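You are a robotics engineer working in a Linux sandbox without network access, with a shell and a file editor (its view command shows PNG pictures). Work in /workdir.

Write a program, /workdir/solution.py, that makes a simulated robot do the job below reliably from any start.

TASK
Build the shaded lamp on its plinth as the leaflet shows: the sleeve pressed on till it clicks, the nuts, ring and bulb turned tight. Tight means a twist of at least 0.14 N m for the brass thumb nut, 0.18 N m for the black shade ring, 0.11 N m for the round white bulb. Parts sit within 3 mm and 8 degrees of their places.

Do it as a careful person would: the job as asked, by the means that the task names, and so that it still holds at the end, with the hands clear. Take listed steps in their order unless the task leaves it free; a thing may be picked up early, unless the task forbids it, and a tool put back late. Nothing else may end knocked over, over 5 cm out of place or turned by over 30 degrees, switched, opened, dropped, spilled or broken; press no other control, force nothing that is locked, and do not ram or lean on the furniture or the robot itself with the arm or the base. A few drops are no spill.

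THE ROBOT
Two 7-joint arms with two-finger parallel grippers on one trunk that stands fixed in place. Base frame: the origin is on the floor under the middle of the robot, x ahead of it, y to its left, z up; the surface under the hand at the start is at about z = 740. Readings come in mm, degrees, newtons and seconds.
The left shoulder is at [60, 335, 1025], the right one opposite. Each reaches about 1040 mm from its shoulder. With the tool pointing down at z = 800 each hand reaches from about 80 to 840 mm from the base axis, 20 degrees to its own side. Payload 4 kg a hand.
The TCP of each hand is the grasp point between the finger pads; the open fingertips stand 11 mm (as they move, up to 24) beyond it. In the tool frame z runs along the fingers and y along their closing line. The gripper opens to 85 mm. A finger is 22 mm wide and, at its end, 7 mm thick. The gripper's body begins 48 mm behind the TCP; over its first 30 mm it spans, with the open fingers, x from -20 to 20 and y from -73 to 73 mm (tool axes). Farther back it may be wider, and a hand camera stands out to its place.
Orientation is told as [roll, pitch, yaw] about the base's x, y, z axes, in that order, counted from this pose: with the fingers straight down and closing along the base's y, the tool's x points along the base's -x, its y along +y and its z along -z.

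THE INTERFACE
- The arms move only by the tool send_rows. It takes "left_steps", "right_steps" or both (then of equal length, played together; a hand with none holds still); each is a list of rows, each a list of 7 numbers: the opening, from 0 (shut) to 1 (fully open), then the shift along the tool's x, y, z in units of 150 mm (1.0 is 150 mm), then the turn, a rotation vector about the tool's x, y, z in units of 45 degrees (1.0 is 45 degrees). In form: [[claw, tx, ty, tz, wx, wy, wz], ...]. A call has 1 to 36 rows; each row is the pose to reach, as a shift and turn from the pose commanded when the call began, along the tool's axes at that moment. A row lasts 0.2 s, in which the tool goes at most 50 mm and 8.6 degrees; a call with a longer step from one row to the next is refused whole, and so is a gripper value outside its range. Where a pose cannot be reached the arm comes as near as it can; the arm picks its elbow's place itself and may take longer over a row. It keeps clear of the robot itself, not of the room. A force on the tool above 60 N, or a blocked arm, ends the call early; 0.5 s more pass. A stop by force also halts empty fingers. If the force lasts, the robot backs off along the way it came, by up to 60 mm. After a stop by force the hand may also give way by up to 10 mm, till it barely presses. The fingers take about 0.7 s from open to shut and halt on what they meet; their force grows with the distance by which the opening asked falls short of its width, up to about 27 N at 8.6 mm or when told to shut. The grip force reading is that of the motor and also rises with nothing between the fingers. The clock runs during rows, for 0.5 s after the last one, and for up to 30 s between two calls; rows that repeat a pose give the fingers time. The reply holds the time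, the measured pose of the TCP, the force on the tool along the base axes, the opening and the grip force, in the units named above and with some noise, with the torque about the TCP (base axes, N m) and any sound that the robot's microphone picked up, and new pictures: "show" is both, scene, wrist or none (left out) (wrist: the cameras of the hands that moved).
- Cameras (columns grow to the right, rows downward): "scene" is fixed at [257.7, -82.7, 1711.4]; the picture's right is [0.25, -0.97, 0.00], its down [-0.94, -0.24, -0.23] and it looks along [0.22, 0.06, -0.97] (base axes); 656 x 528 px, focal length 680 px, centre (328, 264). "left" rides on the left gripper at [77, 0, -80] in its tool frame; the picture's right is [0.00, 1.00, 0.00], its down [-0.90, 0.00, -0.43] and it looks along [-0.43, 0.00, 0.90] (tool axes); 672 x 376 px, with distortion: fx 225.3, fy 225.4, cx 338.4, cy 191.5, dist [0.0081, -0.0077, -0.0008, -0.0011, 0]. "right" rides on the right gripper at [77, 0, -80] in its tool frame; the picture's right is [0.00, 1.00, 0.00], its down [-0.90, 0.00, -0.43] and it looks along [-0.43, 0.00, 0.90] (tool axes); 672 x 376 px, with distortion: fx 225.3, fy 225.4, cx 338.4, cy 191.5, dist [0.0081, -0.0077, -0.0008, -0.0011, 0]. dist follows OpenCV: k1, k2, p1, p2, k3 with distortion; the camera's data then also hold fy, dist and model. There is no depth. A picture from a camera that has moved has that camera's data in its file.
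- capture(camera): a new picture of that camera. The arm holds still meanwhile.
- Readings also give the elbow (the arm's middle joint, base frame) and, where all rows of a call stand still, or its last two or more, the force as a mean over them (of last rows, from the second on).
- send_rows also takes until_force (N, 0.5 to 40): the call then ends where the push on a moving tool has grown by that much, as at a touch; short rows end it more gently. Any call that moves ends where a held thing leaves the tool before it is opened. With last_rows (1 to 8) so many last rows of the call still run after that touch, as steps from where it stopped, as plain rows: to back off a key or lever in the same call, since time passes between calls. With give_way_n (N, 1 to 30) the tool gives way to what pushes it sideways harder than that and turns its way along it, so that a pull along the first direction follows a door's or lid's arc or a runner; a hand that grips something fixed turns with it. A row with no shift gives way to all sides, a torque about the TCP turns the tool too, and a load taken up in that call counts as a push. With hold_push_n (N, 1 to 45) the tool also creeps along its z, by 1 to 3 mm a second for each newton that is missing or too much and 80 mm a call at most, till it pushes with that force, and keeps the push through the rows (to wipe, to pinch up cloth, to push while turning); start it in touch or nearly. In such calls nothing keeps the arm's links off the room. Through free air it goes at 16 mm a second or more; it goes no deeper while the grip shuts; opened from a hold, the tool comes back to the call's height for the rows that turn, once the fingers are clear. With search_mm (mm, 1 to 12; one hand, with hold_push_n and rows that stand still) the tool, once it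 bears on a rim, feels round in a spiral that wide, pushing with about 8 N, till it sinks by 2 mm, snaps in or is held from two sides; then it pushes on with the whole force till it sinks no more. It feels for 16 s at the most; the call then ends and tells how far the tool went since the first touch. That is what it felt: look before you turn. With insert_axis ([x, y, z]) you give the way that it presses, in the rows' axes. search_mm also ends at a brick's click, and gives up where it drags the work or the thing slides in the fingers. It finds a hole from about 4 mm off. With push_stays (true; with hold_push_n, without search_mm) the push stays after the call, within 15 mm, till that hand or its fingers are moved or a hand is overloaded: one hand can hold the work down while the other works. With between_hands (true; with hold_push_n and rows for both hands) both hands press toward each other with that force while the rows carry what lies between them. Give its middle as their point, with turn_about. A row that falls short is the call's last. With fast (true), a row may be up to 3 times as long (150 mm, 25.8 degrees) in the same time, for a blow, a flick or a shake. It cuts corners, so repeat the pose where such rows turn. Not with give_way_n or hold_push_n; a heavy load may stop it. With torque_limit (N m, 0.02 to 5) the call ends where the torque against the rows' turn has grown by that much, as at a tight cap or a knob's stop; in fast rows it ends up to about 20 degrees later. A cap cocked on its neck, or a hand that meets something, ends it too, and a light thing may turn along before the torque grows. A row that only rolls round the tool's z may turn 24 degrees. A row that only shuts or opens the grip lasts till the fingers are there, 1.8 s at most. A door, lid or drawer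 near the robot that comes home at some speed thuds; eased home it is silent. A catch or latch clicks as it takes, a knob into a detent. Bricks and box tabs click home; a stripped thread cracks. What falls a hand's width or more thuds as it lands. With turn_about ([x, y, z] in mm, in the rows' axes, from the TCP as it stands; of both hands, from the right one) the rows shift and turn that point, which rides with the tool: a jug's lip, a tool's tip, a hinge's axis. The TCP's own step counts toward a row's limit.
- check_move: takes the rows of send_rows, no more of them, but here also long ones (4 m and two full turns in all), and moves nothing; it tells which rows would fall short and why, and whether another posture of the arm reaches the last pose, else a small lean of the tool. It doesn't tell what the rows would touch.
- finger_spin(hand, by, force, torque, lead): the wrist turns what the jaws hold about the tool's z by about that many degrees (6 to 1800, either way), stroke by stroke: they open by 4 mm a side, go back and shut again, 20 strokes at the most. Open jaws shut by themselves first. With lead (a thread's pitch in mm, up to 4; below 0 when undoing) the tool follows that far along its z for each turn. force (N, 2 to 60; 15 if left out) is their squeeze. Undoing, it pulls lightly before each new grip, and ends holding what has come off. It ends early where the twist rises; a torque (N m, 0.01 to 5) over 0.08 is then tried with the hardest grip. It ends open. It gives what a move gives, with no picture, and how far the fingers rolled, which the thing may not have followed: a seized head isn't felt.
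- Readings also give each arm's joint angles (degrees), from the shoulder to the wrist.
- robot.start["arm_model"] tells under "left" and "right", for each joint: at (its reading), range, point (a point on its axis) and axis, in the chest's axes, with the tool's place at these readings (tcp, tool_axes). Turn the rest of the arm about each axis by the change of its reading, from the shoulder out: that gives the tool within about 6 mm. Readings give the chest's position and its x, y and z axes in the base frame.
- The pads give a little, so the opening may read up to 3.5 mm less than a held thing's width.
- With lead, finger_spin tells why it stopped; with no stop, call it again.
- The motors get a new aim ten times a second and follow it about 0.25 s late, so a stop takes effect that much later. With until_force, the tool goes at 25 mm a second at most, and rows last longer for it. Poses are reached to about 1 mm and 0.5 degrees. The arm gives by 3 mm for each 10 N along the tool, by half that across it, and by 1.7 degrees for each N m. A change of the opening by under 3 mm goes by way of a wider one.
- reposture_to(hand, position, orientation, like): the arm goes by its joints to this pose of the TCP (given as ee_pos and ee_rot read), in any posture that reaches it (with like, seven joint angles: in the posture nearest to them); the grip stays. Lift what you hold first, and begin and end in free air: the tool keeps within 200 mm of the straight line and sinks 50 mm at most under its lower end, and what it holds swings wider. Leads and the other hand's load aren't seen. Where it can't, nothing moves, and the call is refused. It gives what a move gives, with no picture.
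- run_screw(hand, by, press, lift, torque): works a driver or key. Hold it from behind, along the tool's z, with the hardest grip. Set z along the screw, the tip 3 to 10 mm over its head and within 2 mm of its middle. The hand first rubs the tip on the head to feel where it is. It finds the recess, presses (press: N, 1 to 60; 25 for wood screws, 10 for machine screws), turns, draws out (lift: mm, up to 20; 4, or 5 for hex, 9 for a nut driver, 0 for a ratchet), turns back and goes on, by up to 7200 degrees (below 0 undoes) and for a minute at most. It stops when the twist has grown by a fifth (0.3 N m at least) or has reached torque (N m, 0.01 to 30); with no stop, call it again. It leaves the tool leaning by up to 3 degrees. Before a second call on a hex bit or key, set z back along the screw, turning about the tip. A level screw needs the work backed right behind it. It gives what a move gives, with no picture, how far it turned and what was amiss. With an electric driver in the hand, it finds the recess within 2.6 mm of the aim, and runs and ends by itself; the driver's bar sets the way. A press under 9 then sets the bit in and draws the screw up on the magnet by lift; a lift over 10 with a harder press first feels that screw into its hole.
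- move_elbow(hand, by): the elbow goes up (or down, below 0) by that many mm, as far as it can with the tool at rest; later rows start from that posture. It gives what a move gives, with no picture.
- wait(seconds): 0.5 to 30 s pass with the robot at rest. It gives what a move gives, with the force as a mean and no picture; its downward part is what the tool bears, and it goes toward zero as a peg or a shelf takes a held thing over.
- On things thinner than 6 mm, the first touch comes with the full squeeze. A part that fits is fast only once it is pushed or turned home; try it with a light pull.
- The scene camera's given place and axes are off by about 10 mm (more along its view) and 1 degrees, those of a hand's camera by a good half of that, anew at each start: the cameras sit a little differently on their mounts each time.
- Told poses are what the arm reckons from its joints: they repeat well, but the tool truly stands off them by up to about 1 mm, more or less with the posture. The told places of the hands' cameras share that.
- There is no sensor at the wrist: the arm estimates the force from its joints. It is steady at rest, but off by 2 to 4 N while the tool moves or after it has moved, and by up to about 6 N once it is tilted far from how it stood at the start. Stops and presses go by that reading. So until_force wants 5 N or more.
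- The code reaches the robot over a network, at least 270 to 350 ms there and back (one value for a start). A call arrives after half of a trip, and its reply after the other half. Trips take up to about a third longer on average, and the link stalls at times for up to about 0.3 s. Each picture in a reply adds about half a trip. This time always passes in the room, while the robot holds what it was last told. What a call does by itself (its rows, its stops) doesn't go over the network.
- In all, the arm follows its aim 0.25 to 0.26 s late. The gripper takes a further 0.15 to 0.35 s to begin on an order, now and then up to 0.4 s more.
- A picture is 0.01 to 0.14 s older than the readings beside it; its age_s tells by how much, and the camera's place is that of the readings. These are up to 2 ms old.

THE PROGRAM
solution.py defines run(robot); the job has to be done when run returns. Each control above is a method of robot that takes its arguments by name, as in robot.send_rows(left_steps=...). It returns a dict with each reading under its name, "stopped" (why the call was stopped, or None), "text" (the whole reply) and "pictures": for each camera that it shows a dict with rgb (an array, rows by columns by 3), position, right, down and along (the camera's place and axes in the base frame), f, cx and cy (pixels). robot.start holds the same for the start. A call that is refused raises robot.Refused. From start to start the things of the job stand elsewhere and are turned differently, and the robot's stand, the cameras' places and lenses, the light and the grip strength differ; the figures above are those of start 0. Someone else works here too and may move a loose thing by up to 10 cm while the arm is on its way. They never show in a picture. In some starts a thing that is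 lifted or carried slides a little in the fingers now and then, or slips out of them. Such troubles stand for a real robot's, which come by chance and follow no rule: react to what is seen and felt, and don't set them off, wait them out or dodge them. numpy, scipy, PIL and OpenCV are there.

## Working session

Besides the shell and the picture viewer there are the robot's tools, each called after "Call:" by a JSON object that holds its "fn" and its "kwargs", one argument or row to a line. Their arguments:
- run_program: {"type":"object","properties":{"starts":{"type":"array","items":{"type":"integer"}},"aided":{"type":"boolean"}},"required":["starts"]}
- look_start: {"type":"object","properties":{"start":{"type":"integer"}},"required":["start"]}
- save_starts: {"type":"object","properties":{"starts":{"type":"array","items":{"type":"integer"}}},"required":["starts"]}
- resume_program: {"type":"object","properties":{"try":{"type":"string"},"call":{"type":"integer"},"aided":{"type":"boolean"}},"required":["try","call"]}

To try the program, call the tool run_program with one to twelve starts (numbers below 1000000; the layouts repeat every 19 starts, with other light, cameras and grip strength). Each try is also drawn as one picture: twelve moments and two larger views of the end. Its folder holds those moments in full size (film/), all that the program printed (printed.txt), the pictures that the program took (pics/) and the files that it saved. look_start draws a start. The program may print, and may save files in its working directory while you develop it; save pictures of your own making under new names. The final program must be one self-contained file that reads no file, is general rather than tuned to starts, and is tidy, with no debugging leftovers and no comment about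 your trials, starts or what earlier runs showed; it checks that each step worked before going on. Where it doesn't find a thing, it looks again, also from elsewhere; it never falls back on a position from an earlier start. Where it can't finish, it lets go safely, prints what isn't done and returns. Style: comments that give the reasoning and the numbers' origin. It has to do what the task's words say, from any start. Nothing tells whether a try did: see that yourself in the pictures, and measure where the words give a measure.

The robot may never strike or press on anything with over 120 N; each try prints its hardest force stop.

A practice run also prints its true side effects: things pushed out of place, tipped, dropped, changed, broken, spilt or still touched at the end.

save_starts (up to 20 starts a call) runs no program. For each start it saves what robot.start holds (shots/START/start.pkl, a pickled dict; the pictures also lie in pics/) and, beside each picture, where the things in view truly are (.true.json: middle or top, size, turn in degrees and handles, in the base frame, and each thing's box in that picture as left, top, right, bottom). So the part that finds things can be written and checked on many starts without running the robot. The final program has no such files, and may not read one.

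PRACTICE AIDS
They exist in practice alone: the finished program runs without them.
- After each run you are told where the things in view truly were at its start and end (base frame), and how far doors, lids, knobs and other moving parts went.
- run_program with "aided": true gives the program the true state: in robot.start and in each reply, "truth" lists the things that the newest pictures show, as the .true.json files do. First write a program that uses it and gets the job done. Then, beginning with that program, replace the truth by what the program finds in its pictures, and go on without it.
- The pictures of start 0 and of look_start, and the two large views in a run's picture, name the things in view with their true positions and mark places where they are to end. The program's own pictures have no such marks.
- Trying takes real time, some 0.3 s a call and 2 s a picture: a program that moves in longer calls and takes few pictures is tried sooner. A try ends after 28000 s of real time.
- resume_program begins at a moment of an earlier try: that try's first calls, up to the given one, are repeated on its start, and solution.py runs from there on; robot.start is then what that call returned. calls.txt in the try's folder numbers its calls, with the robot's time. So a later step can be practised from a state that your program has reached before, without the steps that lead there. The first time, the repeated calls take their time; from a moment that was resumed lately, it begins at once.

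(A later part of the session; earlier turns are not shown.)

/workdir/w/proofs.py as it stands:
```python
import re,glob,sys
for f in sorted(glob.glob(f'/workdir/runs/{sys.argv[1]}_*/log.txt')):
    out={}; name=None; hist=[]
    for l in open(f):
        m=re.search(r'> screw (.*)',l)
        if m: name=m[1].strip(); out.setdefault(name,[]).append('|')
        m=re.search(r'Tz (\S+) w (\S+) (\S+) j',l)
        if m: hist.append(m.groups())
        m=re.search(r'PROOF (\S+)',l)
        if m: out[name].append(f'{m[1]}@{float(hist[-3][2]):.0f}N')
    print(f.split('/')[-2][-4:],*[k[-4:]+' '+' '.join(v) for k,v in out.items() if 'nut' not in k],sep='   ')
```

```bash
cd /workdir && cat dev/src/e_arm.py dev/src/b_shapes.py
```

```text
# ---------------------------------------------------------------- the arms

class Trouble(Exception):
    """A step went amiss; another try may mend it."""


class Blocked(Trouble):
    """A part can't be seen or reached, which may be due to another one."""


class Link:
    """The robot's controls, with its latest readings."""

    def __init__(self, robot):
        self.robot, self.reading = robot, dict(robot.start)
        self.clicked = False    # the sleeve's catch was heard to take, and not to let go since

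    def __call__(self, control, **arguments):
        try:
            reply = getattr(self.robot, control)(**arguments)
        except self.robot.Refused as refusal:
            raise Trouble(f'{control} was refused: {refusal}')
        self.reading.update(reply)
        for line in reply['text'].splitlines():
            if line.startswith('heard'):
                for sound in re.findall('snap|pop', line):
                    self.clicked = sound == 'snap'
        return reply


class Arm:
    UPPER, FORE, HAND = 421, 314, 310   # shoulder to elbow to wrist to TCP, from the arm's model

    def __init__(self, link, side):
        self.link, self.side, self.out = link, side, 1 if side == 'left' else -1
        self.shoulder = np.array([60, 335 * self.out, 1025])
        self.rest = Pose([380, 440 * self.out, 1060], tool_axes(yaw=70 * self.out))    # above the leaflets
        self.aim, self.opening = self.pose, 85      # what it was last told
        self.strength = 27                          # of its full grip, till that has been read
        self.mount, self.mat = np.zeros(6), None    # of its camera
        self.held, self.in_hand = None, None        # a part, and its pose in the tool frame

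    @property
    def pose(self):
        return Pose(self.link.reading[self.side + '_ee_pos'], tool_axes(*self.link.reading[self.side + '_ee_rot']))

    @property
    def width(self):
        return self.link.reading[self.side + '_grip_width']

    @property
    def grip_force(self):
        return self.link.reading[self.side + '_finger_force']

    def twist(self):
        """The torque against a forward roll of the upright tool, as a mean at rest."""
        return self.link('wait', seconds=0.5)[self.side + '_torque'][2]

    @property
    def wound(self):
        """The last joint's reading, signed so that it rises as the tool rolls forward."""
        return self.out * self.link.reading[self.side + '_joint angles'][6]

    @property
    def flipped(self):
        """The wrist has passed through straight, and now bends the other way, near its stops."""
        return self.link.reading[self.side + '_joint angles'][5] < 0

    def posture(self, pose=None):
        """The last joint's angle (+-175 at most; it falls as the tool rolls forward), the wrist's
        bend (117 at most), how much of that is backward, against the elbow's, and the wrist's
        distance from the shoulder (245 to 735 mm). For a pose yet to be reached, the elbow is
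        reckoned up and 25 degrees outward, as the arm carries it."""
        elbow = self.link.reading[self.side + '_elbow'] - self.shoulder if pose is None else None
        pose = pose or self.pose
        wrist = pose(-self.HAND * UP) - self.shoulder
        reach = np.linalg.norm(wrist)
        if elbow is None:
            line = wrist / reach
            up = unit(UP - line * line[2])
            along = (self.UPPER ** 2 - self.FORE ** 2 + reach ** 2) / (2 * reach)
            across = math.sqrt(max(self.UPPER ** 2 - along ** 2, 0))
            elbow = along * line + across * (0.91 * up + 0.42 * self.out * np.cross(up, line))
        forearm = (wrist - elbow) @ pose.R
        backward = angle(pose.axis, np.cross(np.cross(elbow, wrist), wrist - elbow)) - 90
        return math.degrees(math.atan2(forearm[1], forearm[0])), angle(forearm, UP), backward, reach

    def strain(self, pose):
        """0 for a pose that is easy to take, more near the joints' ends, infinite beyond them.
        Bent backward, the wrist may flip on the way."""
        roll, bend, backward, reach = self.posture(pose)
        over = np.array([abs(roll) - 115, bend - 97, 40 - bend, (reach - 680) / 1.5, (305 - reach) / 1.5])
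        return np.maximum(over, 0).sum() + 2 * max(backward - 5, 0) if over.max() < 33 else math.inf

    def route(self, start, end, step=40):
        """Poses along the straight line, a row apart. The tool rolls the way round that keeps
        its last joint off the stops."""
        lean = Rotation.from_matrix(swing(start.axis, end.axis)).as_rotvec(degrees=True)
        rest = (turn(lean, 1) @ start.R).T @ end.R
        roll = math.degrees(math.atan2(rest[1, 0], rest[0, 0]))
        here = start.gap(self.pose)
        by_joint = self.posture(None if here[1] < 3 and here[0] < 150 else start)[0] - self.posture(end)[0]
        if abs(by_joint - roll) > 200 and abs(roll) > 20:
            roll = by_joint + wrap(roll - by_joint)
        count = math.ceil(max(np.linalg.norm(end.p - start.p) / step, math.hypot(roll, *lean) / 8, 1))
        return [Pose(start.p + (end.p - start.p) * k, turn(lean, k) @ start.R).spun(roll * k)
                for k in np.arange(1, count + 1) / count]

    def row(self, step):
        return [self.opening / 85, *map(float, step.p / 150),
                *map(float, Rotation.from_matrix(step.R).as_rotvec(degrees=True) / 45)]

    def reaches(self, poses):
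        into = self.aim.inverse()
        rows = [self.row(into @ pose) for pose in poses[::-1][::math.ceil(len(poses) / 36)][::-1]]
        try:
            return 'fall short' not in self.link('check_move', **{self.side + '_steps': rows})['text']
        except Trouble:
            return False

    def send(self, rows, harmless='asked', **options):
        """Plays the rows, and returns whether one of the harmless stops ended them."""
        reply = self.link('send_rows', **{self.side + '_steps': rows}, **options)
        stopped, last = reply['stopped'] or '', Pose(np.multiply(rows[-1][1:4], 150), turn(rows[-1][4:], 45))
        # Rows count from the pose last told. The joints stick and slip by half a mm about that,
        # and give under a load, so it is reckoned on from the rows, as the robot does.
        if "row's line" in stopped and 'until_force' in options:
            self.aim = self.aim @ Pose(unit(last.p) * (unit(last.p) @ self.aim.inverse()(self.pose.p)))
        else:
            self.aim = self.pose if stopped or 'out of reach' in reply['text'] else self.aim @ last
        if stopped and not re.search(harmless, stopped):
            raise Trouble(stopped)
        return bool(stopped)

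    def trim(self):
        """After a move through the air: draws the reckoning a little towards the reading."""
        off = self.aim.inverse() @ self.pose
        self.aim = self.aim @ Pose(0.3 * off.p, turn(Rotation.from_matrix(off.R).as_rotvec(degrees=True), 0.3))

    def follow(self, poses, **options):
        """Goes through the poses, in calls of at most 36 rows and under half a turn."""
        while poses:
            here = self.aim
            count = next((k for k, pose in enumerate(poses[:36]) if here.gap(pose)[1] > 165), min(len(poses), 36))
            if self.send([self.row(here.inverse() @ pose) for pose in poses[:count]], **options):
                return True
            far, turned = self.aim.gap(poses[count - 1])
            if far > 5 or turned > 4:
                raise Trouble(f'the {self.side} arm fell short')
            if not options and here.gap(self.aim)[0] > 20:
                self.trim()
            poses = poses[count:]
        return False

    def move(self, goal, step=25):
        far, turned = self.aim.gap(goal)
        if far > 0.3 or turned > 0.3:
            self.follow(self.route(self.aim, goal, step))

    def feel(self, goal, force=7, step=2):
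        """Goes slowly towards the goal and returns whether it met something. A stop acts 0.25 s
        late, which at 2 mm a row adds about 8 N."""
        return self.follow(self.route(self.aim, goal, step), until_force=force)

    def grip(self, opening):
        opening = float(np.clip(opening, 0, 85))
        if opening != self.opening:
            self.opening = opening
            self.send([self.row(Pose())], 'left the tool')
        if not opening:
            self.strength = max(self.grip_force, 15)

    def squeeze(self, width, force):
        """The fingers' force grows evenly, to their full strength at 8.6 mm; friction takes 1.3 N.
        They would strike a firm grip at speed, so they stop first at the least step short of it."""
        opening = width - 8.6 * (force + 1.3) / self.strength
        for _ in range(3):
            if force > 6:
                self.grip(opening + 3.1)
            self.grip(opening)
            if self.grip_force < force + 10 or force > 15:
                return
            self.grip(width + 7)    # now and then the gripper shuts with its full force instead
        raise Trouble('the gripper will not close lightly')

    def roll(self, degrees, pitch=0.0, rate=12, **options):
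        """Turns the tool about its z, following a thread of that pitch, and returns how far it got.
        Above 14 degrees a row the last joint can't keep up, and the whole arm swings to help it."""
        start, count = self.aim, math.ceil(abs(degrees) / rate)
        self.send([[self.opening / 85, 0, 0, float(pitch * part / 360 / 150), 0, 0, float(part / 45)]
                   for part in degrees * np.arange(1, count + 1) / count], 'asked|left the tool', **options)
        x, y, _ = start.R.T @ self.aim.R[:, 0]
        return degrees / 2 + wrap(math.degrees(math.atan2(y, x)) - degrees / 2)

    def rewind(self):
        """Rolls back for a full stroke. The last joint, of +-175 degrees, takes 0.9 of a roll."""
        if self.wound > -120:
            self.roll((-135 - self.wound) / 0.9)

    def unwind(self, x=400):
        """Takes a plain posture high over the bench, whatever way the joints were wound."""
        self.link('reposture_to', hand=self.side, position=[x, 260 * self.out, 1060],
                  orientation=[0, 8, 25 * self.out], like=[-10, 25, -30, 85, 10, 75, 125])
        self.aim = self.pose

    def view(self, picture=None):
        """A new picture, or a given one, with what the hand and its load hide marked."""
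        picture = picture or self.link('capture', camera=self.side)['pictures'][self.side]
        # The camera's told place and the TCP's can disagree by half a mm. The TCP is what counts,
        # and the camera's stated place on the hand is, in its own axes, 35 up and 105.4 back.
        place = self.pose.p - 35 * np.array(picture['down']) - 105.4 * np.array(picture['along'])
        view = View(dict(picture, position=place), self.mount)
        view.mat = self.mat
        for slab in hand_slabs(self.width)[:5]:
            view.block(self.pose(slab.reshape(-1, 3)))
        return view


# The kit, in mm, as measured in the hand cameras' pictures. A corner's third entry says how
# much its edge counts: faint and crowded edges less, small sharp holes more.
TABLE = 740         # as the task states it
TRIES = 8           # of each step
STUD = 45           # from the plinth's middle, along its length
PLINTH_BACK = 50    # its middle from the board's, towards the leaflet
BULB_BLOCK = (-67, -215, 0)     # a wooden block with a hole, in the board's frame
PLINTH = Shape(Piece([(0, 0), (8, 0), (8, 19, 1), (5, 22, 0.5), (0, 22)], core=(62, 42)),
               *[Piece([(0, 22), (2.4, 22), (2.4, 35, 1), (0, 35)], at=(x, 0)) for x in (-STUD, STUD)])
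BOARD = Shape(Piece([(0, 0), (8, 0), (8, 12, 1), (3.4, 12, 1), (0, 12)], core=(117, 260)))
HOLDER = Shape(Piece([(0, 0), (11.8, 0.5, 0.7), (12, 5.8, 1), (0, 6)], core=(46, 10)),
               Piece([(15, 6, 0.7), (19.1, 5.8, 0.5), (19.5, 14, 0.5), (14.9, 14, 1)]),
               *[Piece([(2.9, 0), (4, 0), (4, 6), (2.9, 6, 3)], at=(x, 0)) for x in (-STUD, STUD)])
NUT = Shape(Piece([(2.5, 0, 2), (6.1, 0, 1), (6.1, 3.6, 0.5), (10.8, 3.6, 1), (10.9, 11.7, 1), (2.5, 12, 2)]))
INSERT = Shape(Piece([(0, 0), (13.9, 0, 1), (14, 15.8, 1), (11.7, 16.6, 0.7), (8.4, 16.6, 1), (3.9, 16.6),
                      (3.9, 17.4, 1), (0, 18)]))
SLEEVE = Shape(Piece([(14.5, 0.4, 0.5), (19.5, 0, 1), (19.5, 13.5), (24.9, 13.5, 1), (25, 16.8, 1), (19.5, 17),
                      (19.5, 39.7, 1), (14.6, 39.8, 1)]))
SHADE = Shape(Piece([(20.8, 0), (36.5, 0), (60, 19.8), (58.8, 20.9, 1), (36, 1.2), (20.8, 1.1, 2)]))
RING = Shape(Piece([(20.4, 0.5, 1), (27.6, 0.2, 1), (27.6, 12.7, 1), (20.4, 12.8, 1)]))
BULB = Shape(Piece([(0, 0), (5, 0), (12.9, 5.5, 1), (13.1, 24.5, 1), (14, 30), (17, 40), (20.4, 46.5), (22.5, 56),
                    (19.5, 67.2), (11.2, 75.5), (0, 78.5)], ball=(22.5, 56, 44)))


@dataclass
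class Thread:
    pitch: float
    turns: float            # from its start to its seat
    tight: float            # N m, as the task asks
    light: float            # N, the grip that runs it down
    firm: float             # N, a grip that slips at about twice the twist asked (friction 0.6)

    @property
    def length(self):
        return self.pitch * self.turns


@dataclass(eq=False)
class Part:
    name: str
    shape: Shape
    colour: str
    seat: tuple             # its origin when it is home, in the plinth's frame
    entry: float            # how far above that it first meets what it goes on
    grip: tuple             # height of the grasp on its axis, width there, how far the tips pass it
    thread: Thread = None
    pose: Pose = None       # None while it is not known
    placed: bool = False    # it has been put on the lamp
    left: float = 0         # of its thread, reckoned from the turns made since
    tight: bool = False
    home: bool = False      # it was seen to be on its seat
    tried: tuple = ()       # the tool's poses and openings at which it has been grasped or missed
    lost_at: Pose = None    # where it was last known to be
    cleared: tuple = ()     # the parts that were moved to get at it


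def kit():
    """The parts in the leaflet's order."""
    return [Part('holder', HOLDER, 'white', (0, 0, 22), 13, (4, 44, 2.5)),
            *[Part('thumb nut', NUT, 'brass', (x, 0, 28), 7, (8, 21.8, 3.5), Thread(0.8, 6, 0.14, 10, 19)) for x in (-STUD, STUD)],
            Part('insert', INSERT, 'beige', (0, 0, 28), 8, (14, 28, 4)),
            Part('sleeve', SLEEVE, 'black', (0, 0, 36), 10, (31, 39, 8)),
            Part('shade', SHADE, 'white', (0, 0, 53.5), 22.5, (16.2, 3, 6.6)),
            Part('shade ring', RING, 'black', (0, 0, 54.6), 21.4, (9, 55.4, 3), Thread(2.6, 3, 0.18, 4.5, 10)),
            Part('bulb', BULB, 'white', (0, 0, 46.6), 29.4, (56, 44.4, 12), Thread(3.6, 2.5, 0.11, 2.3, 9.5))]
```

Call:
{"fn": "run_program", "kwargs": {
  "starts": [190,196,199,201,203,204,205,197,206,207,200,195],
  "aided": true
}}

```text
start 190: the program ran to its end; ended at 1061 s after 544 calls; force stops 0; side effects: none; picture: runs/047_start190/film.png
truly, at the start (base frame, mm): porcelain lamp holder middle [600.0, 183.0, 759.0], turned -74.0 degrees; contact insert middle [500.0, 200.0, 761.0], turned -132.0 degrees; enamel lamp shade middle [581.0, -222.0, 763.0], turned -104.0 degrees; brass thumb nut middle [374.0, 177.0, 746.0], turned 19.0 degrees; brass thumb nut middle [477.0, -153.0, 758.0], turned -45.0 degrees; black holder sleeve middle [431.0, 95.0, 772.0], turned -157.0 degrees; black shade ring middle [440.0, -29.0, 758.0], turned 110.0 degrees; round white bulb middle [462.0, -290.0, 791.0], turned -141.0 degrees; orange pin keeper middle [535.0, -363.0, 758.0], turned -90.0 degrees; flat mains blade middle [545.0, -421.0, 766.0], turned -90.0 degrees; green circuit board middle [465.0, -425.0, 766.0], turned -90.0 degrees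; flat mains blade middle [545.0, -459.0, 766.0], turned -90.0 degrees; lamp plinth middle [575.0, -40.0, 769.0], turned -90.0 degrees; shaded lamp work board middle [525.0, -40.0, 757.0], turned -90.0 degrees; night light back shell middle [541.0, -555.0, 783.0], turned -90.0 degrees; shaded lamp leaflet middle [781.0, -57.0, 873.0], turned -87.0 degrees
truly, at the end (base frame, mm): porcelain lamp holder middle [575.0, -39.0, 781.0], turned -91.0 degrees; contact insert middle [575.0, -40.0, 789.0], turned -133.0 degrees; enamel lamp shade middle [576.0, -40.0, 816.0], turned -91.0 degrees; brass thumb nut middle [574.0, -85.0, 786.0], turned -78.0 degrees; brass thumb nut middle [576.0, 7.0, 786.0], turned 25.0 degrees; black holder sleeve middle [575.0, -39.0, 808.0], turned -143.0 degrees; black shade ring middle [575.0, -39.0, 813.0], turned 85.0 degrees; round white bulb middle [575.0, -39.0, 838.0], turned 42.0 degrees; green circuit board middle [465.0, -425.0, 766.0], turned -90.0 degrees; flat mains blade middle [545.0, -459.0, 766.0], turned -90.0 degrees; flat mains blade middle [545.0, -421.0, 766.0], turned -90.0 degrees; black panda ear middle [424.0, -605.0, 763.0], turned -90.0 degrees; night light back shell middle [541.0, -555.0, 783.0], turned -90.0 degrees; orange pin keeper middle [535.0, -363.0, 758.0], turned -90.0 degrees; night light work board middle [500.0, -555.0, 759.0], turned -90.0 degrees; panda eye middle [478.0, -635.0, 761.0], turned -90.0 degrees
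The lamp is built.

start 196: the program ran to its end; ended at 993 s after 517 calls; force stops 0; side effects: none; picture: runs/047_start196/film.png
truly, at the start (base frame, mm): porcelain lamp holder middle [470.0, 206.0, 759.0], turned -158.0 degrees; contact insert middle [277.0, 52.0, 749.0], turned -32.0 degrees; enamel lamp shade middle [475.0, -135.0, 763.0], turned -90.0 degrees; brass thumb nut middle [336.0, 30.0, 758.0], turned 130.0 degrees; brass thumb nut middle [380.0, 23.0, 758.0], turned 100.0 degrees; black holder sleeve middle [458.0, 288.0, 772.0], turned 87.0 degrees; black shade ring middle [355.0, 93.0, 758.0], turned 87.0 degrees; round white bulb middle [283.0, -142.0, 779.0], turned 165.0 degrees; orange pin keeper middle [435.0, -263.0, 758.0], turned -90.0 degrees; flat mains blade middle [445.0, -321.0, 766.0], turned -90.0 degrees; flat mains blade middle [445.0, -359.0, 766.0], turned -90.0 degrees; green circuit board middle [365.0, -325.0, 766.0], turned -90.0 degrees; shaded lamp leaflet middle [674.0, 26.0, 873.0], turned -93.0 degrees; night light leaflet middle [654.0, -455.0, 873.0], turned -90.0 degrees; night light back shell middle [441.0, -455.0, 783.0], turned -90.0 degrees; lamp plinth middle [475.0, 60.0, 769.0], turned -90.0 degrees
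truly, at the end (base frame, mm): porcelain lamp holder middle [475.0, 60.0, 781.0], turned -91.0 degrees; contact insert middle [476.0, 60.0, 789.0], turned -79.0 degrees; enamel lamp shade middle [475.0, 61.0, 816.0], turned -61.0 degrees; brass thumb nut middle [474.0, 14.0, 786.0], turned 54.0 degrees; brass thumb nut middle [476.0, 106.0, 786.0], turned 161.0 degrees; black holder sleeve middle [475.0, 60.0, 808.0], turned 72.0 degrees; black shade ring middle [475.0, 60.0, 813.0], turned 66.0 degrees; round white bulb middle [475.0, 60.0, 838.0], turned -46.0 degrees; night light back shell middle [441.0, -455.0, 783.0], turned -90.0 degrees; flat mains blade middle [445.0, -359.0, 766.0], turned -90.0 degrees; black panda ear middle [324.0, -505.0, 763.0], turned -90.0 degrees; panda eye middle [378.0, -535.0, 761.0], turned -90.0 degrees; night light work board middle [400.0, -455.0, 759.0], turned -90.0 degrees; flat mains blade middle [445.0, -321.0, 766.0], turned -90.0 degrees; green circuit board middle [365.0, -325.0, 766.0], turned -90.0 degrees; black panda ear middle [324.0, -565.0, 763.0], turned -90.0 degrees
The lamp is built.

start 199: the program ran to its end; ended at 1650 s after 849 calls; force stops 0; side effects: none; picture: runs/047_start199/film.png
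truly, at the start (base frame, mm): porcelain lamp holder middle [616.0, 168.0, 759.0], turned -122.0 degrees; contact insert middle [407.0, 56.0, 761.0], turned 141.0 degrees; enamel lamp shade middle [575.0, -185.0, 763.0], turned -90.0 degrees; brass thumb nut middle [491.0, 275.0, 758.0], turned 146.0 degrees; brass thumb nut middle [477.0, 212.0, 758.0], turned -50.0 degrees; black holder sleeve middle [385.0, 268.0, 766.0], turned 151.0 degrees; black shade ring middle [459.0, -128.0, 758.0], turned -135.0 degrees; round white bulb middle [457.0, -205.0, 791.0], turned -90.0 degrees; orange pin keeper middle [535.0, -313.0, 758.0], turned -90.0 degrees; flat mains blade middle [545.0, -371.0, 766.0], turned -90.0 degrees; green circuit board middle [465.0, -375.0, 766.0], turned -90.0 degrees; flat mains blade middle [545.0, -409.0, 766.0], turned -90.0 degrees; lamp plinth middle [575.0, 10.0, 769.0], turned -90.0 degrees; shaded lamp work board middle [525.0, 10.0, 757.0], turned -90.0 degrees; shaded lamp leaflet middle [803.0, 45.0, 873.0], turned -89.0 degrees; night light back shell middle [541.0, -505.0, 783.0], turned -90.0 degrees
truly, at the end (base frame, mm): porcelain lamp holder middle [575.0, 11.0, 781.0], turned -91.0 degrees; contact insert middle [575.0, 10.0, 789.0], turned 155.0 degrees; enamel lamp shade middle [560.0, 185.0, 763.0], turned -46.0 degrees; brass thumb nut middle [576.0, 56.0, 786.0], turned 78.0 degrees; brass thumb nut middle [574.0, -36.0, 786.0], turned -81.0 degrees; black holder sleeve middle [474.0, -85.0, 772.0], turned 110.0 degrees; black shade ring middle [464.0, 79.0, 758.0], turned -120.0 degrees; round white bulb middle [455.0, -5.0, 791.0], turned -91.0 degrees; green circuit board middle [465.0, -375.0, 766.0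], turned -90.0 degrees; black panda ear middle [424.0, -555.0, 763.0], turned -90.0 degrees; night light back shell middle [541.0, -505.0, 783.0], turned -90.0 degrees; flat mains blade middle [545.0, -409.0, 766.0], turned -90.0 degrees; flat mains blade middle [545.0, -371.0, 766.0], turned -90.0 degrees; night light work board middle [500.0, -505.0, 759.0], turned -90.0 degrees; panda eye middle [478.0, -585.0, 761.0], turned -90.0 degrees; black panda ear middle [424.0, -615.0, 763.0], turned -90.0 degrees
Stopped: 8 tries at the insert failed. Not done: insert, sleeve, shade, shade ring, bulb

start 201: the program ran to its end; ended at 1078 s after 557 calls; force stops 0; side effects: none; picture: runs/047_start201/film.png
truly, at the start (base frame, mm): porcelain lamp holder middle [459.0, 360.0, 759.0], turned -173.0 degrees; contact insert middle [482.0, 284.0, 761.0], turned -123.0 degrees; enamel lamp shade middle [425.0, -85.0, 763.0], turned -90.0 degrees; brass thumb nut middle [369.0, 387.0, 750.0], turned 67.0 degrees; brass thumb nut middle [299.0, 255.0, 758.0], turned -122.0 degrees; black holder sleeve middle [296.0, 168.0, 772.0], turned 96.0 degrees; black shade ring middle [249.0, 46.0, 758.0], turned 113.0 degrees; round white bulb middle [294.0, -63.0, 791.0], turned 6.0 degrees; lamp plinth middle [425.0, 110.0, 769.0], turned -90.0 degrees; shaded lamp work board middle [375.0, 110.0, 757.0], turned -90.0 degrees; shaded lamp leaflet middle [625.0, 77.0, 873.0], turned -92.0 degrees; orange pin keeper middle [385.0, -213.0, 758.0], turned -90.0 degrees; door lever middle [822.0, 561.0, 1021.0], turned to -0.0 degrees (shut 0.0, open 40.0); flat mains blade middle [395.0, -271.0, 766.0], turned -90.0 degrees; green circuit board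 middle [315.0, -275.0, 766.0], turned -90.0 degrees; flat mains blade middle [395.0, -309.0, 766.0], turned -90.0 degrees
truly, at the end (base frame, mm): porcelain lamp holder middle [425.0, 110.0, 781.0], turned 89.0 degrees; contact insert middle [424.0, 111.0, 789.0], turned -154.0 degrees; enamel lamp shade middle [424.0, 110.0, 816.0], turned -47.0 degrees; brass thumb nut middle [426.0, 156.0, 786.0], turned 25.0 degrees; brass thumb nut middle [424.0, 64.0, 786.0], turned -171.0 degrees; black holder sleeve middle [425.0, 110.0, 808.0], turned 80.0 degrees; black shade ring middle [425.0, 110.0, 813.0], turned 31.0 degrees; round white bulb middle [425.0, 110.0, 838.0], turned 170.0 degrees; night light back shell middle [391.0, -405.0, 783.0], turned -90.0 degrees; panda eye middle [328.0, -485.0, 761.0], turned -90.0 degrees; black panda ear middle [274.0, -455.0, 763.0], turned -90.0 degrees; night light work board middle [350.0, -405.0, 759.0], turned -90.0 degrees; flat mains blade middle [395.0, -309.0, 766.0], turned -90.0 degrees; black panda ear middle [274.0, -515.0, 763.0], turned -90.0 degrees; night light leaflet middle [604.0, -405.0, 873.0], turned -90.0 degrees; flat mains blade middle [395.0, -271.0, 766.0], turned -90.0 degrees
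truly, parts that move: door lever turns from 0 (shut) to 40 (open) degrees: -0 at the start, -0 to -0 on the way, -0 at the end
The lamp is built.

start 203: the program ran to its end; ended at 1245 s after 690 calls; force stops 0; side effects: none; picture: runs/047_start203/film.png
truly, at the start (base frame, mm): porcelain lamp holder middle [586.0, 281.0, 759.0], turned 92.0 degrees; contact insert middle [382.0, 125.0, 761.0], turned -13.0 degrees; enamel lamp shade middle [544.0, -146.0, 763.0], turned 14.0 degrees; brass thumb nut middle [463.0, -37.0, 758.0], turned -7.0 degrees; brass thumb nut middle [341.0, 243.0, 750.0], turned -140.0 degrees; black holder sleeve middle [413.0, 199.0, 772.0], turned 176.0 degrees; black shade ring middle [349.0, -97.0, 758.0], turned 60.0 degrees; round white bulb middle [384.0, 25.0, 791.0], turned -130.0 degrees; orange pin keeper middle [485.0, -263.0, 758.0], turned -90.0 degrees; lamp plinth middle [525.0, 60.0, 769.0], turned -90.0 degrees; shaded lamp work board middle [475.0, 60.0, 757.0], turned -90.0 degrees; flat mains blade middle [495.0, -321.0, 766.0], turned -90.0 degrees; green circuit board middle [415.0, -325.0, 766.0], turned -90.0 degrees; flat mains blade middle [495.0, -359.0, 766.0], turned -90.0 degrees; shaded lamp leaflet middle [743.0, 47.0, 873.0], turned -87.0 degrees; night light back shell middle [491.0, -455.0, 783.0], turned -90.0 degrees
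truly, at the end (base frame, mm): porcelain lamp holder middle [525.0, 60.0, 781.0], turned 89.0 degrees; enamel lamp shade middle [524.0, 61.0, 816.0], turned -112.0 degrees; black holder sleeve middle [525.0, 60.0, 808.0], turned 7.0 degrees; black shade ring middle [525.0, 60.0, 813.0], turned -31.0 degrees; round white bulb middle [525.0, 60.0, 838.0], turned -74.0 degrees; black panda ear middle [374.0, -505.0, 763.0], turned -90.0 degrees; night light back shell middle [491.0, -455.0, 783.0], turned -90.0 degrees; panda eye middle [428.0, -535.0, 761.0], turned -90.0 degrees; flat mains blade middle [495.0, -359.0, 766.0], turned -90.0 degrees; night light work board middle [450.0, -455.0, 759.0], turned -90.0 degrees; green circuit board middle [415.0, -325.0, 766.0], turned -90.0 degrees; black panda ear middle [374.0, -565.0, 763.0], turned -90.0 degrees; flat mains blade middle [495.0, -321.0, 766.0], turned -90.0 degrees; orange pin keeper middle [485.0, -263.0, 758.0], turned -90.0 degrees; night light leaflet middle [704.0, -455.0, 873.0], turned -90.0 degrees
The lamp is built.

start 204: the program ran to its end; ended at 1013 s after 526 calls; force stops 0; side effects: none; picture: runs/047_start204/film.png
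truly, at the start (base frame, mm): porcelain lamp holder middle [626.0, 161.0, 759.0], turned 97.0 degrees; contact insert middle [552.0, 89.0, 761.0], turned -116.0 degrees; enamel lamp shade middle [575.0, -235.0, 763.0], turned -90.0 degrees; brass thumb nut middle [420.0, 163.0, 758.0], turned 52.0 degrees; brass thumb nut middle [534.0, 167.0, 758.0], turned 167.0 degrees; black holder sleeve middle [468.0, 104.0, 772.0], turned 77.0 degrees; black shade ring middle [441.0, -40.0, 758.0], turned 75.0 degrees; round white bulb middle [459.0, -133.0, 791.0], turned -97.0 degrees; lamp plinth middle [575.0, -40.0, 769.0], turned -90.0 degrees; shaded lamp work board middle [525.0, -40.0, 757.0], turned -90.0 degrees; shaded lamp leaflet middle [791.0, -38.0, 873.0], turned -86.0 degrees; orange pin keeper middle [535.0, -363.0, 758.0], turned -90.0 degrees; green circuit board middle [465.0, -425.0, 766.0], turned -90.0 degrees; flat mains blade middle [545.0, -421.0, 766.0], turned -90.0 degrees
truly, at the end (base frame, mm): enamel lamp shade middle [576.0, -40.0, 816.0], turned -92.0 degrees; black holder sleeve middle [576.0, -39.0, 808.0], turned 91.0 degrees; black shade ring middle [576.0, -39.0, 813.0], turned 81.0 degrees; round white bulb middle [576.0, -39.0, 838.0], turned 96.0 degrees; green circuit board middle [465.0, -425.0, 766.0], turned -90.0 degrees; flat mains blade middle [545.0, -459.0, 766.0], turned -90.0 degrees; flat mains blade middle [545.0, -421.0, 766.0], turned -90.0 degrees; black panda ear middle [424.0, -605.0, 763.0], turned -90.0 degrees; night light back shell middle [541.0, -555.0, 783.0], turned -90.0 degrees; orange pin keeper middle [535.0, -363.0, 758.0], turned -90.0 degrees; night light work board middle [500.0, -555.0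, 759.0], turned -90.0 degrees; panda eye middle [478.0, -635.0, 761.0], turned -90.0 degrees; black panda ear middle [424.0, -665.0, 763.0], turned -90.0 degrees
The lamp is built.

start 205: the program ran to its end; ended at 1122 s after 616 calls; force stops 0; side effects: none; picture: runs/047_start205/film.png
truly, at the start (base frame, mm): porcelain lamp holder middle [403.0, 134.0, 759.0], turned -42.0 degrees; contact insert middle [341.0, 225.0, 761.0], turned 71.0 degrees; enamel lamp shade middle [425.0, -235.0, 763.0], turned -90.0 degrees; brass thumb nut middle [276.0, 72.0, 758.0], turned 83.0 degrees; brass thumb nut middle [237.0, 19.0, 746.0], turned 130.0 degrees; black holder sleeve middle [285.0, -56.0, 772.0], turned 84.0 degrees; black shade ring middle [262.0, -163.0, 758.0], turned -64.0 degrees; round white bulb middle [275.0, -295.0, 791.0], turned -177.0 degrees; orange pin keeper middle [385.0, -363.0, 758.0], turned -90.0 degrees; flat mains blade middle [395.0, -421.0, 766.0], turned -90.0 degrees; flat mains blade middle [395.0, -459.0, 766.0], turned -90.0 degrees; green circuit board middle [315.0, -425.0, 766.0], turned -90.0 degrees; lamp plinth middle [425.0, -40.0, 769.0], turned -90.0 degrees; shaded lamp leaflet middle [637.0, -91.0, 873.0], turned -93.0 degrees; shaded lamp work board middle [375.0, -40.0, 757.0], turned -90.0 degrees; night light leaflet middle [604.0, -555.0, 873.0], turned -90.0 degrees
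truly, at the end (base frame, mm): porcelain lamp holder middle [425.0, -39.0, 781.0], turned 89.0 degrees; enamel lamp shade middle [426.0, -40.0, 816.0], turned -82.0 degrees; black holder sleeve middle [425.0, -39.0, 808.0], turned 33.0 degrees; black shade ring middle [425.0, -39.0, 813.0], turned -63.0 degrees; round white bulb middle [425.0, -39.0, 838.0], turned -3.0 degrees; flat mains blade middle [395.0, -421.0, 766.0], turned -90.0 degrees; flat mains blade middle [395.0, -459.0, 766.0], turned -90.0 degrees; green circuit board middle [315.0, -425.0, 766.0], turned -90.0 degrees; night light back shell middle [391.0, -555.0, 783.0], turned -90.0 degrees; orange pin keeper middle [385.0, -363.0, 758.0], turned -90.0 degrees; night light work board middle [350.0, -555.0, 759.0], turned -90.0 degrees; night light leaflet middle [604.0, -555.0, 873.0], turned -90.0 degrees; black panda ear middle [274.0, -605.0, 763.0], turned -90.0 degrees; panda eye middle [328.0, -635.0, 761.0], turned -90.0 degrees; black panda ear middle [274.0, -665.0, 763.0], turned -90.0 degrees
The lamp is built.

start 197: the program ran to its end; ended at 1086 s after 538 calls; force stops 0; side effects: none; picture: runs/047_start197/film.png
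truly, at the start (base frame, mm): porcelain lamp holder middle [513.0, 171.0, 759.0], turned 0.0 degrees; contact insert middle [334.0, 148.0, 749.0], turned -77.0 degrees; enamel lamp shade middle [546.0, -156.0, 763.0], turned -176.0 degrees; brass thumb nut middle [366.0, 279.0, 758.0], turned 17.0 degrees; brass thumb nut middle [607.0, 117.0, 750.0], turned -135.0 degrees; black holder sleeve middle [386.0, 211.0, 772.0], turned -169.0 degrees; black shade ring middle [361.0, -120.0, 758.0], turned 176.0 degrees; round white bulb middle [403.0, 30.0, 791.0], turned -51.0 degrees; orange pin keeper middle [485.0, -263.0, 758.0], turned -90.0 degrees; flat mains blade middle [495.0, -321.0, 766.0], turned -90.0 degrees; green circuit board middle [415.0, -325.0, 766.0], turned -90.0 degrees; lamp plinth middle [525.0, 60.0, 769.0], turned -90.0 degrees; shaded lamp work board middle [475.0, 60.0, 757.0], turned -90.0 degrees; flat mains blade middle [495.0, -359.0, 766.0], turned -90.0 degrees; night light back shell middle [491.0, -455.0, 783.0], turned -90.0 degrees; shaded lamp leaflet middle [739.0, -4.0, 873.0], turned -93.0 degrees
truly, at the end (base frame, mm): porcelain lamp holder middle [525.0, 60.0, 781.0], turned 89.0 degrees; contact insert middle [525.0, 61.0, 789.0], turned -18.0 degrees; enamel lamp shade middle [525.0, 60.0, 816.0], turned -147.0 degrees; brass thumb nut middle [524.0, 15.0, 786.0], turned -29.0 degrees; brass thumb nut middle [526.0, 107.0, 786.0], turned 51.0 degrees; black holder sleeve middle [525.0, 60.0, 808.0], turned -155.0 degrees; black shade ring middle [525.0, 60.0, 813.0], turned 148.0 degrees; round white bulb middle [525.0, 60.0, 838.0], turned 113.0 degrees; black panda ear middle [374.0, -505.0, 763.0], turned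 -90.0 degrees; night light back shell middle [491.0, -455.0, 783.0], turned -90.0 degrees; panda eye middle [428.0, -535.0, 761.0], turned -90.0 degrees; night light work board middle [450.0, -455.0, 759.0], turned -90.0 degrees; black panda ear middle [374.0, -565.0, 763.0], turned -90.0 degrees; flat mains blade middle [495.0, -359.0, 766.0], turned -90.0 degrees; green circuit board middle [415.0, -325.0, 766.0], turned -90.0 degrees; flat mains blade middle [495.0, -321.0, 766.0], turned -90.0 degrees
The lamp is built.

start 206: the program ran to its end; ended at 1639 s after 815 calls; force stops 0; side effects: none; picture: runs/047_start206/film.png
truly, at the start (base frame, mm): porcelain lamp holder middle [507.0, 197.0, 759.0], turned 103.0 degrees; contact insert middle [389.0, 251.0, 761.0], turned 153.0 degrees; enamel lamp shade middle [525.0, -185.0, 763.0], turned -90.0 degrees; brass thumb nut middle [341.0, 117.0, 748.0], turned 42.0 degrees; brass thumb nut middle [615.0, 274.0, 746.0], turned 77.0 degrees; black holder sleeve middle [372.0, 1.0, 772.0], turned -144.0 degrees; black shade ring middle [379.0, -124.0, 758.0], turned 52.0 degrees; round white bulb middle [407.0, -205.0, 791.0], turned -90.0 degrees; orange pin keeper middle [485.0, -313.0, 758.0], turned -90.0 degrees; lamp plinth middle [525.0, 10.0, 769.0], turned -90.0 degrees; shaded lamp leaflet middle [722.0, 6.0, 873.0], turned -92.0 degrees; shaded lamp work board middle [475.0, 10.0, 757.0], turned -90.0 degrees; flat mains blade middle [495.0, -371.0, 766.0], turned -90.0 degrees; green circuit board middle [415.0, -375.0, 766.0], turned -90.0 degrees; flat mains blade middle [495.0, -409.0, 766.0], turned -90.0 degrees; night light back shell middle [491.0, -505.0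, 783.0], turned -90.0 degrees
truly, at the end (base frame, mm): porcelain lamp holder middle [525.0, 10.0, 781.0], turned 89.0 degrees; contact insert middle [430.0, 75.0, 761.0], turned 152.0 degrees; enamel lamp shade middle [434.0, 194.0, 763.0], turned -59.0 degrees; brass thumb nut middle [524.0, -36.0, 786.0], turned 135.0 degrees; brass thumb nut middle [661.0, 241.0, 746.0], turned 77.0 degrees; black holder sleeve middle [525.0, 150.0, 772.0], turned -175.0 degrees; black shade ring middle [491.0, -130.0, 758.0], turned 80.0 degrees; round white bulb middle [404.0, 9.0, 791.0], turned -91.0 degrees; green circuit board middle [415.0, -375.0, 766.0], turned -90.0 degrees; night light back shell middle [491.0, -505.0, 783.0], turned -90.0 degrees; flat mains blade middle [495.0, -409.0, 766.0], turned -90.0 degrees; black panda ear middle [374.0, -555.0, 763.0], turned -90.0 degrees; flat mains blade middle [495.0, -371.0, 766.0], turned -90.0 degrees; night light work board middle [450.0, -505.0, 759.0], turned -90.0 degrees; panda eye middle [428.0, -585.0, 761.0], turned -90.0 degrees; black panda ear middle [374.0, -615.0, 763.0], turned -90.0 degrees
Stopped: 8 tries at the thumb nut failed. Not done: thumb nut, insert, sleeve, shade, shade ring, bulb

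start 207: the program ran to its end; ended at 1572 s after 820 calls; force stops 0; side effects: none; picture: runs/047_start207/film.png
truly, at the start (base frame, mm): porcelain lamp holder middle [474.0, 138.0, 759.0], turned 86.0 degrees; contact insert middle [409.0, 218.0, 761.0], turned 149.0 degrees; enamel lamp shade middle [436.0, -217.0, 763.0], turned -81.0 degrees; brass thumb nut middle [241.0, 22.0, 750.0], turned 83.0 degrees; brass thumb nut middle [241.0, 200.0, 748.0], turned 37.0 degrees; black holder sleeve middle [231.0, 120.0, 765.0], turned 86.0 degrees; black shade ring middle [243.0, -140.0, 755.0], turned 68.0 degrees; round white bulb middle [235.0, -254.0, 779.0], turned -125.0 degrees; shaded lamp leaflet middle [644.0, -20.0, 873.0], turned -93.0 degrees; lamp plinth middle [425.0, -40.0, 769.0], turned -90.0 degrees; shaded lamp work board middle [375.0, -40.0, 757.0], turned -90.0 degrees; orange pin keeper middle [385.0, -363.0, 758.0], turned -90.0 degrees; flat mains blade middle [395.0, -421.0, 766.0], turned -90.0 degrees; green circuit board middle [315.0, -425.0, 766.0], turned -90.0 degrees; flat mains blade middle [395.0, -459.0, 766.0], turned -90.0 degrees
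truly, at the end (base frame, mm): porcelain lamp holder middle [425.0, -39.0, 781.0], turned 88.0 degrees; enamel lamp shade middle [425.0, -39.0, 816.0], turned -54.0 degrees; black holder sleeve middle [425.0, -39.0, 808.0], turned 27.0 degrees; black shade ring middle [425.0, -39.0, 813.0], turned 115.0 degrees; round white bulb middle [425.0, -39.0, 838.0], turned 84.0 degrees; flat mains blade middle [395.0, -421.0, 766.0], turned -90.0 degrees; flat mains blade middle [395.0, -459.0, 766.0], turned -90.0 degrees; night light back shell middle [391.0, -555.0, 783.0], turned -90.0 degrees; green circuit board middle [315.0, -425.0, 766.0], turned -90.0 degrees; orange pin keeper middle [385.0, -363.0, 758.0], turned -90.0 degrees; night light work board middle [350.0, -555.0, 759.0], turned -90.0 degrees; night light leaflet middle [604.0, -555.0, 873.0], turned -90.0 degrees; black panda ear middle [274.0, -605.0, 763.0], turned -90.0 degrees; panda eye middle [328.0, -635.0, 761.0], turned -90.0 degrees; black panda ear middle [274.0, -665.0, 763.0], turned -90.0 degrees
truly, parts that move: door lever turns from 0 (shut) to 40 (open) degrees: -0 at the start, -0 to -0 on the way, -0 at the end
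The lamp is built.

start 200: the program ran to its end; ended at 1291 s after 661 calls; force stops 0; side effects: none; picture: runs/047_start200/film.png
truly, at the start (base frame, mm): porcelain lamp holder middle [499.0, 209.0, 759.0], turned -45.0 degrees; contact insert middle [392.0, 89.0, 761.0], turned -118.0 degrees; enamel lamp shade middle [750.0, -78.0, 763.0], turned -45.0 degrees; brass thumb nut middle [489.0, 124.0, 758.0], turned 41.0 degrees; brass thumb nut middle [578.0, -164.0, 750.0], turned -92.0 degrees; black holder sleeve middle [488.0, 25.0, 772.0], turned -30.0 degrees; black shade ring middle [571.0, -67.0, 758.0], turned -66.0 degrees; round white bulb middle [619.0, -217.0, 779.0], turned 108.0 degrees; shaded lamp leaflet middle [769.0, 226.0, 873.0], turned -43.0 degrees; lamp plinth middle [612.0, 60.0, 769.0], turned -45.0 degrees; shaded lamp work board middle [576.0, 25.0, 757.0], turned -45.0 degrees
truly, at the end (base frame, mm): porcelain lamp holder middle [611.0, 60.0, 781.0], turned -46.0 degrees; enamel lamp shade middle [611.0, 61.0, 816.0], turned -2.0 degrees; black holder sleeve middle [611.0, 60.0, 808.0], turned -16.0 degrees; black shade ring middle [611.0, 60.0, 813.0], turned -31.0 degrees; round white bulb middle [611.0, 60.0, 838.0], turned -58.0 degrees; door middle [369.0, 864.0, 999.0], turned to 0.0 degrees (shut 0.0, open 100.0)
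truly, parts that move: door turns from 0 (shut) to 100 (open) degrees: 0 at the start, 0 to 0 on the way, 0 at the end
The lamp is built.

start 195: the program ran to its end; ended at 1368 s after 724 calls; force stops 0; side effects: none; picture: runs/047_start195/film.png
truly, at the start (base frame, mm): porcelain lamp holder middle [550.0, 145.0, 759.0], turned -90.0 degrees; contact insert middle [331.0, -11.0, 749.0], turned -27.0 degrees; enamel lamp shade middle [525.0, -235.0, 763.0], turned -90.0 degrees; brass thumb nut middle [610.0, 71.0, 750.0], turned 85.0 degrees; brass thumb nut middle [437.0, -48.0, 758.0], turned 51.0 degrees; black holder sleeve middle [404.0, 210.0, 772.0], turned -166.0 degrees; black shade ring middle [480.0, 73.0, 758.0], turned 95.0 degrees; round white bulb middle [334.0, -152.0, 779.0], turned -42.0 degrees; lamp plinth middle [525.0, -40.0, 769.0], turned -90.0 degrees; shaded lamp work board middle [475.0, -40.0, 757.0], turned -90.0 degrees; shaded lamp leaflet middle [753.0, -65.0, 873.0], turned -92.0 degrees; orange pin keeper middle [485.0, -363.0, 758.0], turned -90.0 degrees; flat mains blade middle [495.0, -421.0, 766.0], turned -90.0 degrees; green circuit board middle [415.0, -425.0, 766.0], turned -90.0 degrees; flat mains blade middle [495.0, -459.0, 766.0], turned -90.0 degrees
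truly, at the end (base frame, mm): porcelain lamp holder middle [525.0, -40.0, 781.0], turned -91.0 degrees; enamel lamp shade middle [526.0, -40.0, 816.0], turned -78.0 degrees; brass thumb nut middle [526.0, 6.0, 786.0], turned -68.0 degrees; black holder sleeve middle [525.0, -40.0, 808.0], turned 179.0 degrees; black shade ring middle [525.0, -40.0, 813.0], turned 71.0 degrees; round white bulb middle [525.0, -40.0, 838.0], turned 108.0 degrees; green circuit board middle [415.0, -425.0, 766.0], turned -90.0 degrees; flat mains blade middle [495.0, -459.0, 766.0], turned -90.0 degrees; flat mains blade middle [495.0, -421.0, 766.0], turned -90.0 degrees; night light back shell middle [491.0, -555.0, 783.0], turned -90.0 degrees; orange pin keeper middle [485.0, -363.0, 758.0], turned -90.0 degrees; black panda ear middle [374.0, -605.0, 763.0], turned -90.0 degrees; night light work board middle [450.0, -555.0, 759.0], turned -90.0 degrees; panda eye middle [428.0, -635.0, 761.0], turned -90.0 degrees; black panda ear middle [374.0, -665.0, 763.0], turned -90.0 degrees; night light leaflet middle [704.0, -555.0, 873.0], turned -90.0 degrees
The lamp is built.
```

```bash
cd /workdir; cp -r dev/src w/src_047; for s in 190 196 199 201 203 204 205 197 206 207 200 195; do echo "== $s"; grep '##' runs/047_start$s/log.txt | grep -v ' is on\.' | cut -c1-170; done; python w/proofs.py 047
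```

```text
== 190
1056/1751 ## The lamp is built.
== 196
 987/1645 ## The lamp is built.
== 199
 599/1042 ## The insert is not on yet: the insert is not on its seat.
 724/1180 ## The insert is not on yet: the insert is not to be seen.
 872/1354 ## The insert is not on yet: the insert is not to be seen.
1101/1649 ## The insert is not on yet: the insert is not to be seen.
1246/1840 ## The insert is not on yet: the insert is not to be seen.
1404/2017 ## The insert is not on yet: the insert is not to be seen.
1518/2146 ## The insert is not on yet: the insert is not to be seen.
1634/2279 ## The insert is not on yet: the insert is not to be seen.
1634/2279 ## Stopped: 8 tries at the insert failed. Not done: insert, sleeve, shade, shade ring, bulb
== 201
1072/1745 ## The lamp is built.
== 203
 381/ 690 ## The thumb nut is not on yet: the fingers closed to 0.0 mm on the thumb nut.
1077/1819 ## The bulb is not on yet: the sleeve's catch let go.
1240/2064 ## The lamp is built.
== 204
1007/1651 ## The lamp is built.
== 205
1003/1662 ## The bulb is not on yet: the sleeve's catch let go.
1117/1817 ## The lamp is built.
== 197
1080/1804 ## The lamp is built.
== 206
 181/ 381 ## The thumb nut is not on yet: stopped in row 8 (left hand): the held thing left the tool; the commanded pose is now the measured one.
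 652/1008 ## The thumb nut is not on yet: the thumb nut is not to be seen.
 799/1164 ## The thumb nut is not on yet: the thumb nut is not to be seen.
 941/1319 ## The thumb nut is not on yet: the thumb nut is not to be seen.
1093/1503 ## The thumb nut is not on yet: the thumb nut is not to be seen.
1244/1668 ## The thumb nut is not on yet: the thumb nut is not to be seen.
1390/1849 ## The thumb nut is not on yet: the thumb nut is not to be seen.
1509/1976 ## The thumb nut is not on yet: the thumb nut is not to be seen.
1623/2095 ## The thumb nut is not on yet: the thumb nut is not to be seen.
1623/2095 ## Stopped: 8 tries at the thumb nut failed. Not done: thumb nut, insert, sleeve, shade, shade ring, bulb
== 207
 273/ 519 ## The holder is not on yet: the holder does not go on.
 407/ 684 ## The thumb nut is not on yet: stopped in row 7 (right hand): the held thing left the tool; the commanded pose is now the measured one.
1566/2407 ## The lamp is built.
== 200
 148/ 316 ## The thumb nut is not on yet: stopped in row 10 (left hand): the held thing left the tool; the commanded pose is now the measured one.
1284/2084 ## The lamp is built.
== 195
 954/1536 ## The shade is not on yet: the shade does not go on.
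1363/2152 ## The lamp is built.
t190   ring | -0.01@5N 0.22@12N 0.27@13N   bulb | 0.32@9N
t195   ring | 0.15@8N 0.25@14N   bulb | 0.17@9N
t196   ring | 0.24@10N   bulb | 0.13@9N 0.14@11N 0.33@12N
t197   ring | 0.31@11N   bulb | 0.33@8N 0.17@12N
t199
t200   ring | 0.29@12N   bulb | 0.18@11N
t201   ring | 0.22@9N 0.24@11N   bulb | 0.16@6N 0.27@11N
t203   ring | 0.22@11N 0.18@13N 0.05@11N 0.21@9N 0.29@14N   bulb | | -0.02@8N 0.2@11N
t204   ring | 0.27@10N   bulb | 0.26@10N
t205   ring | 0.29@11N   bulb | | 0.28@11N
t206
t207   ring | 0.04@9N 0.1@10N 0.08@11N 0.31@11N   bulb | 0.2@7N 0.28@10N
```

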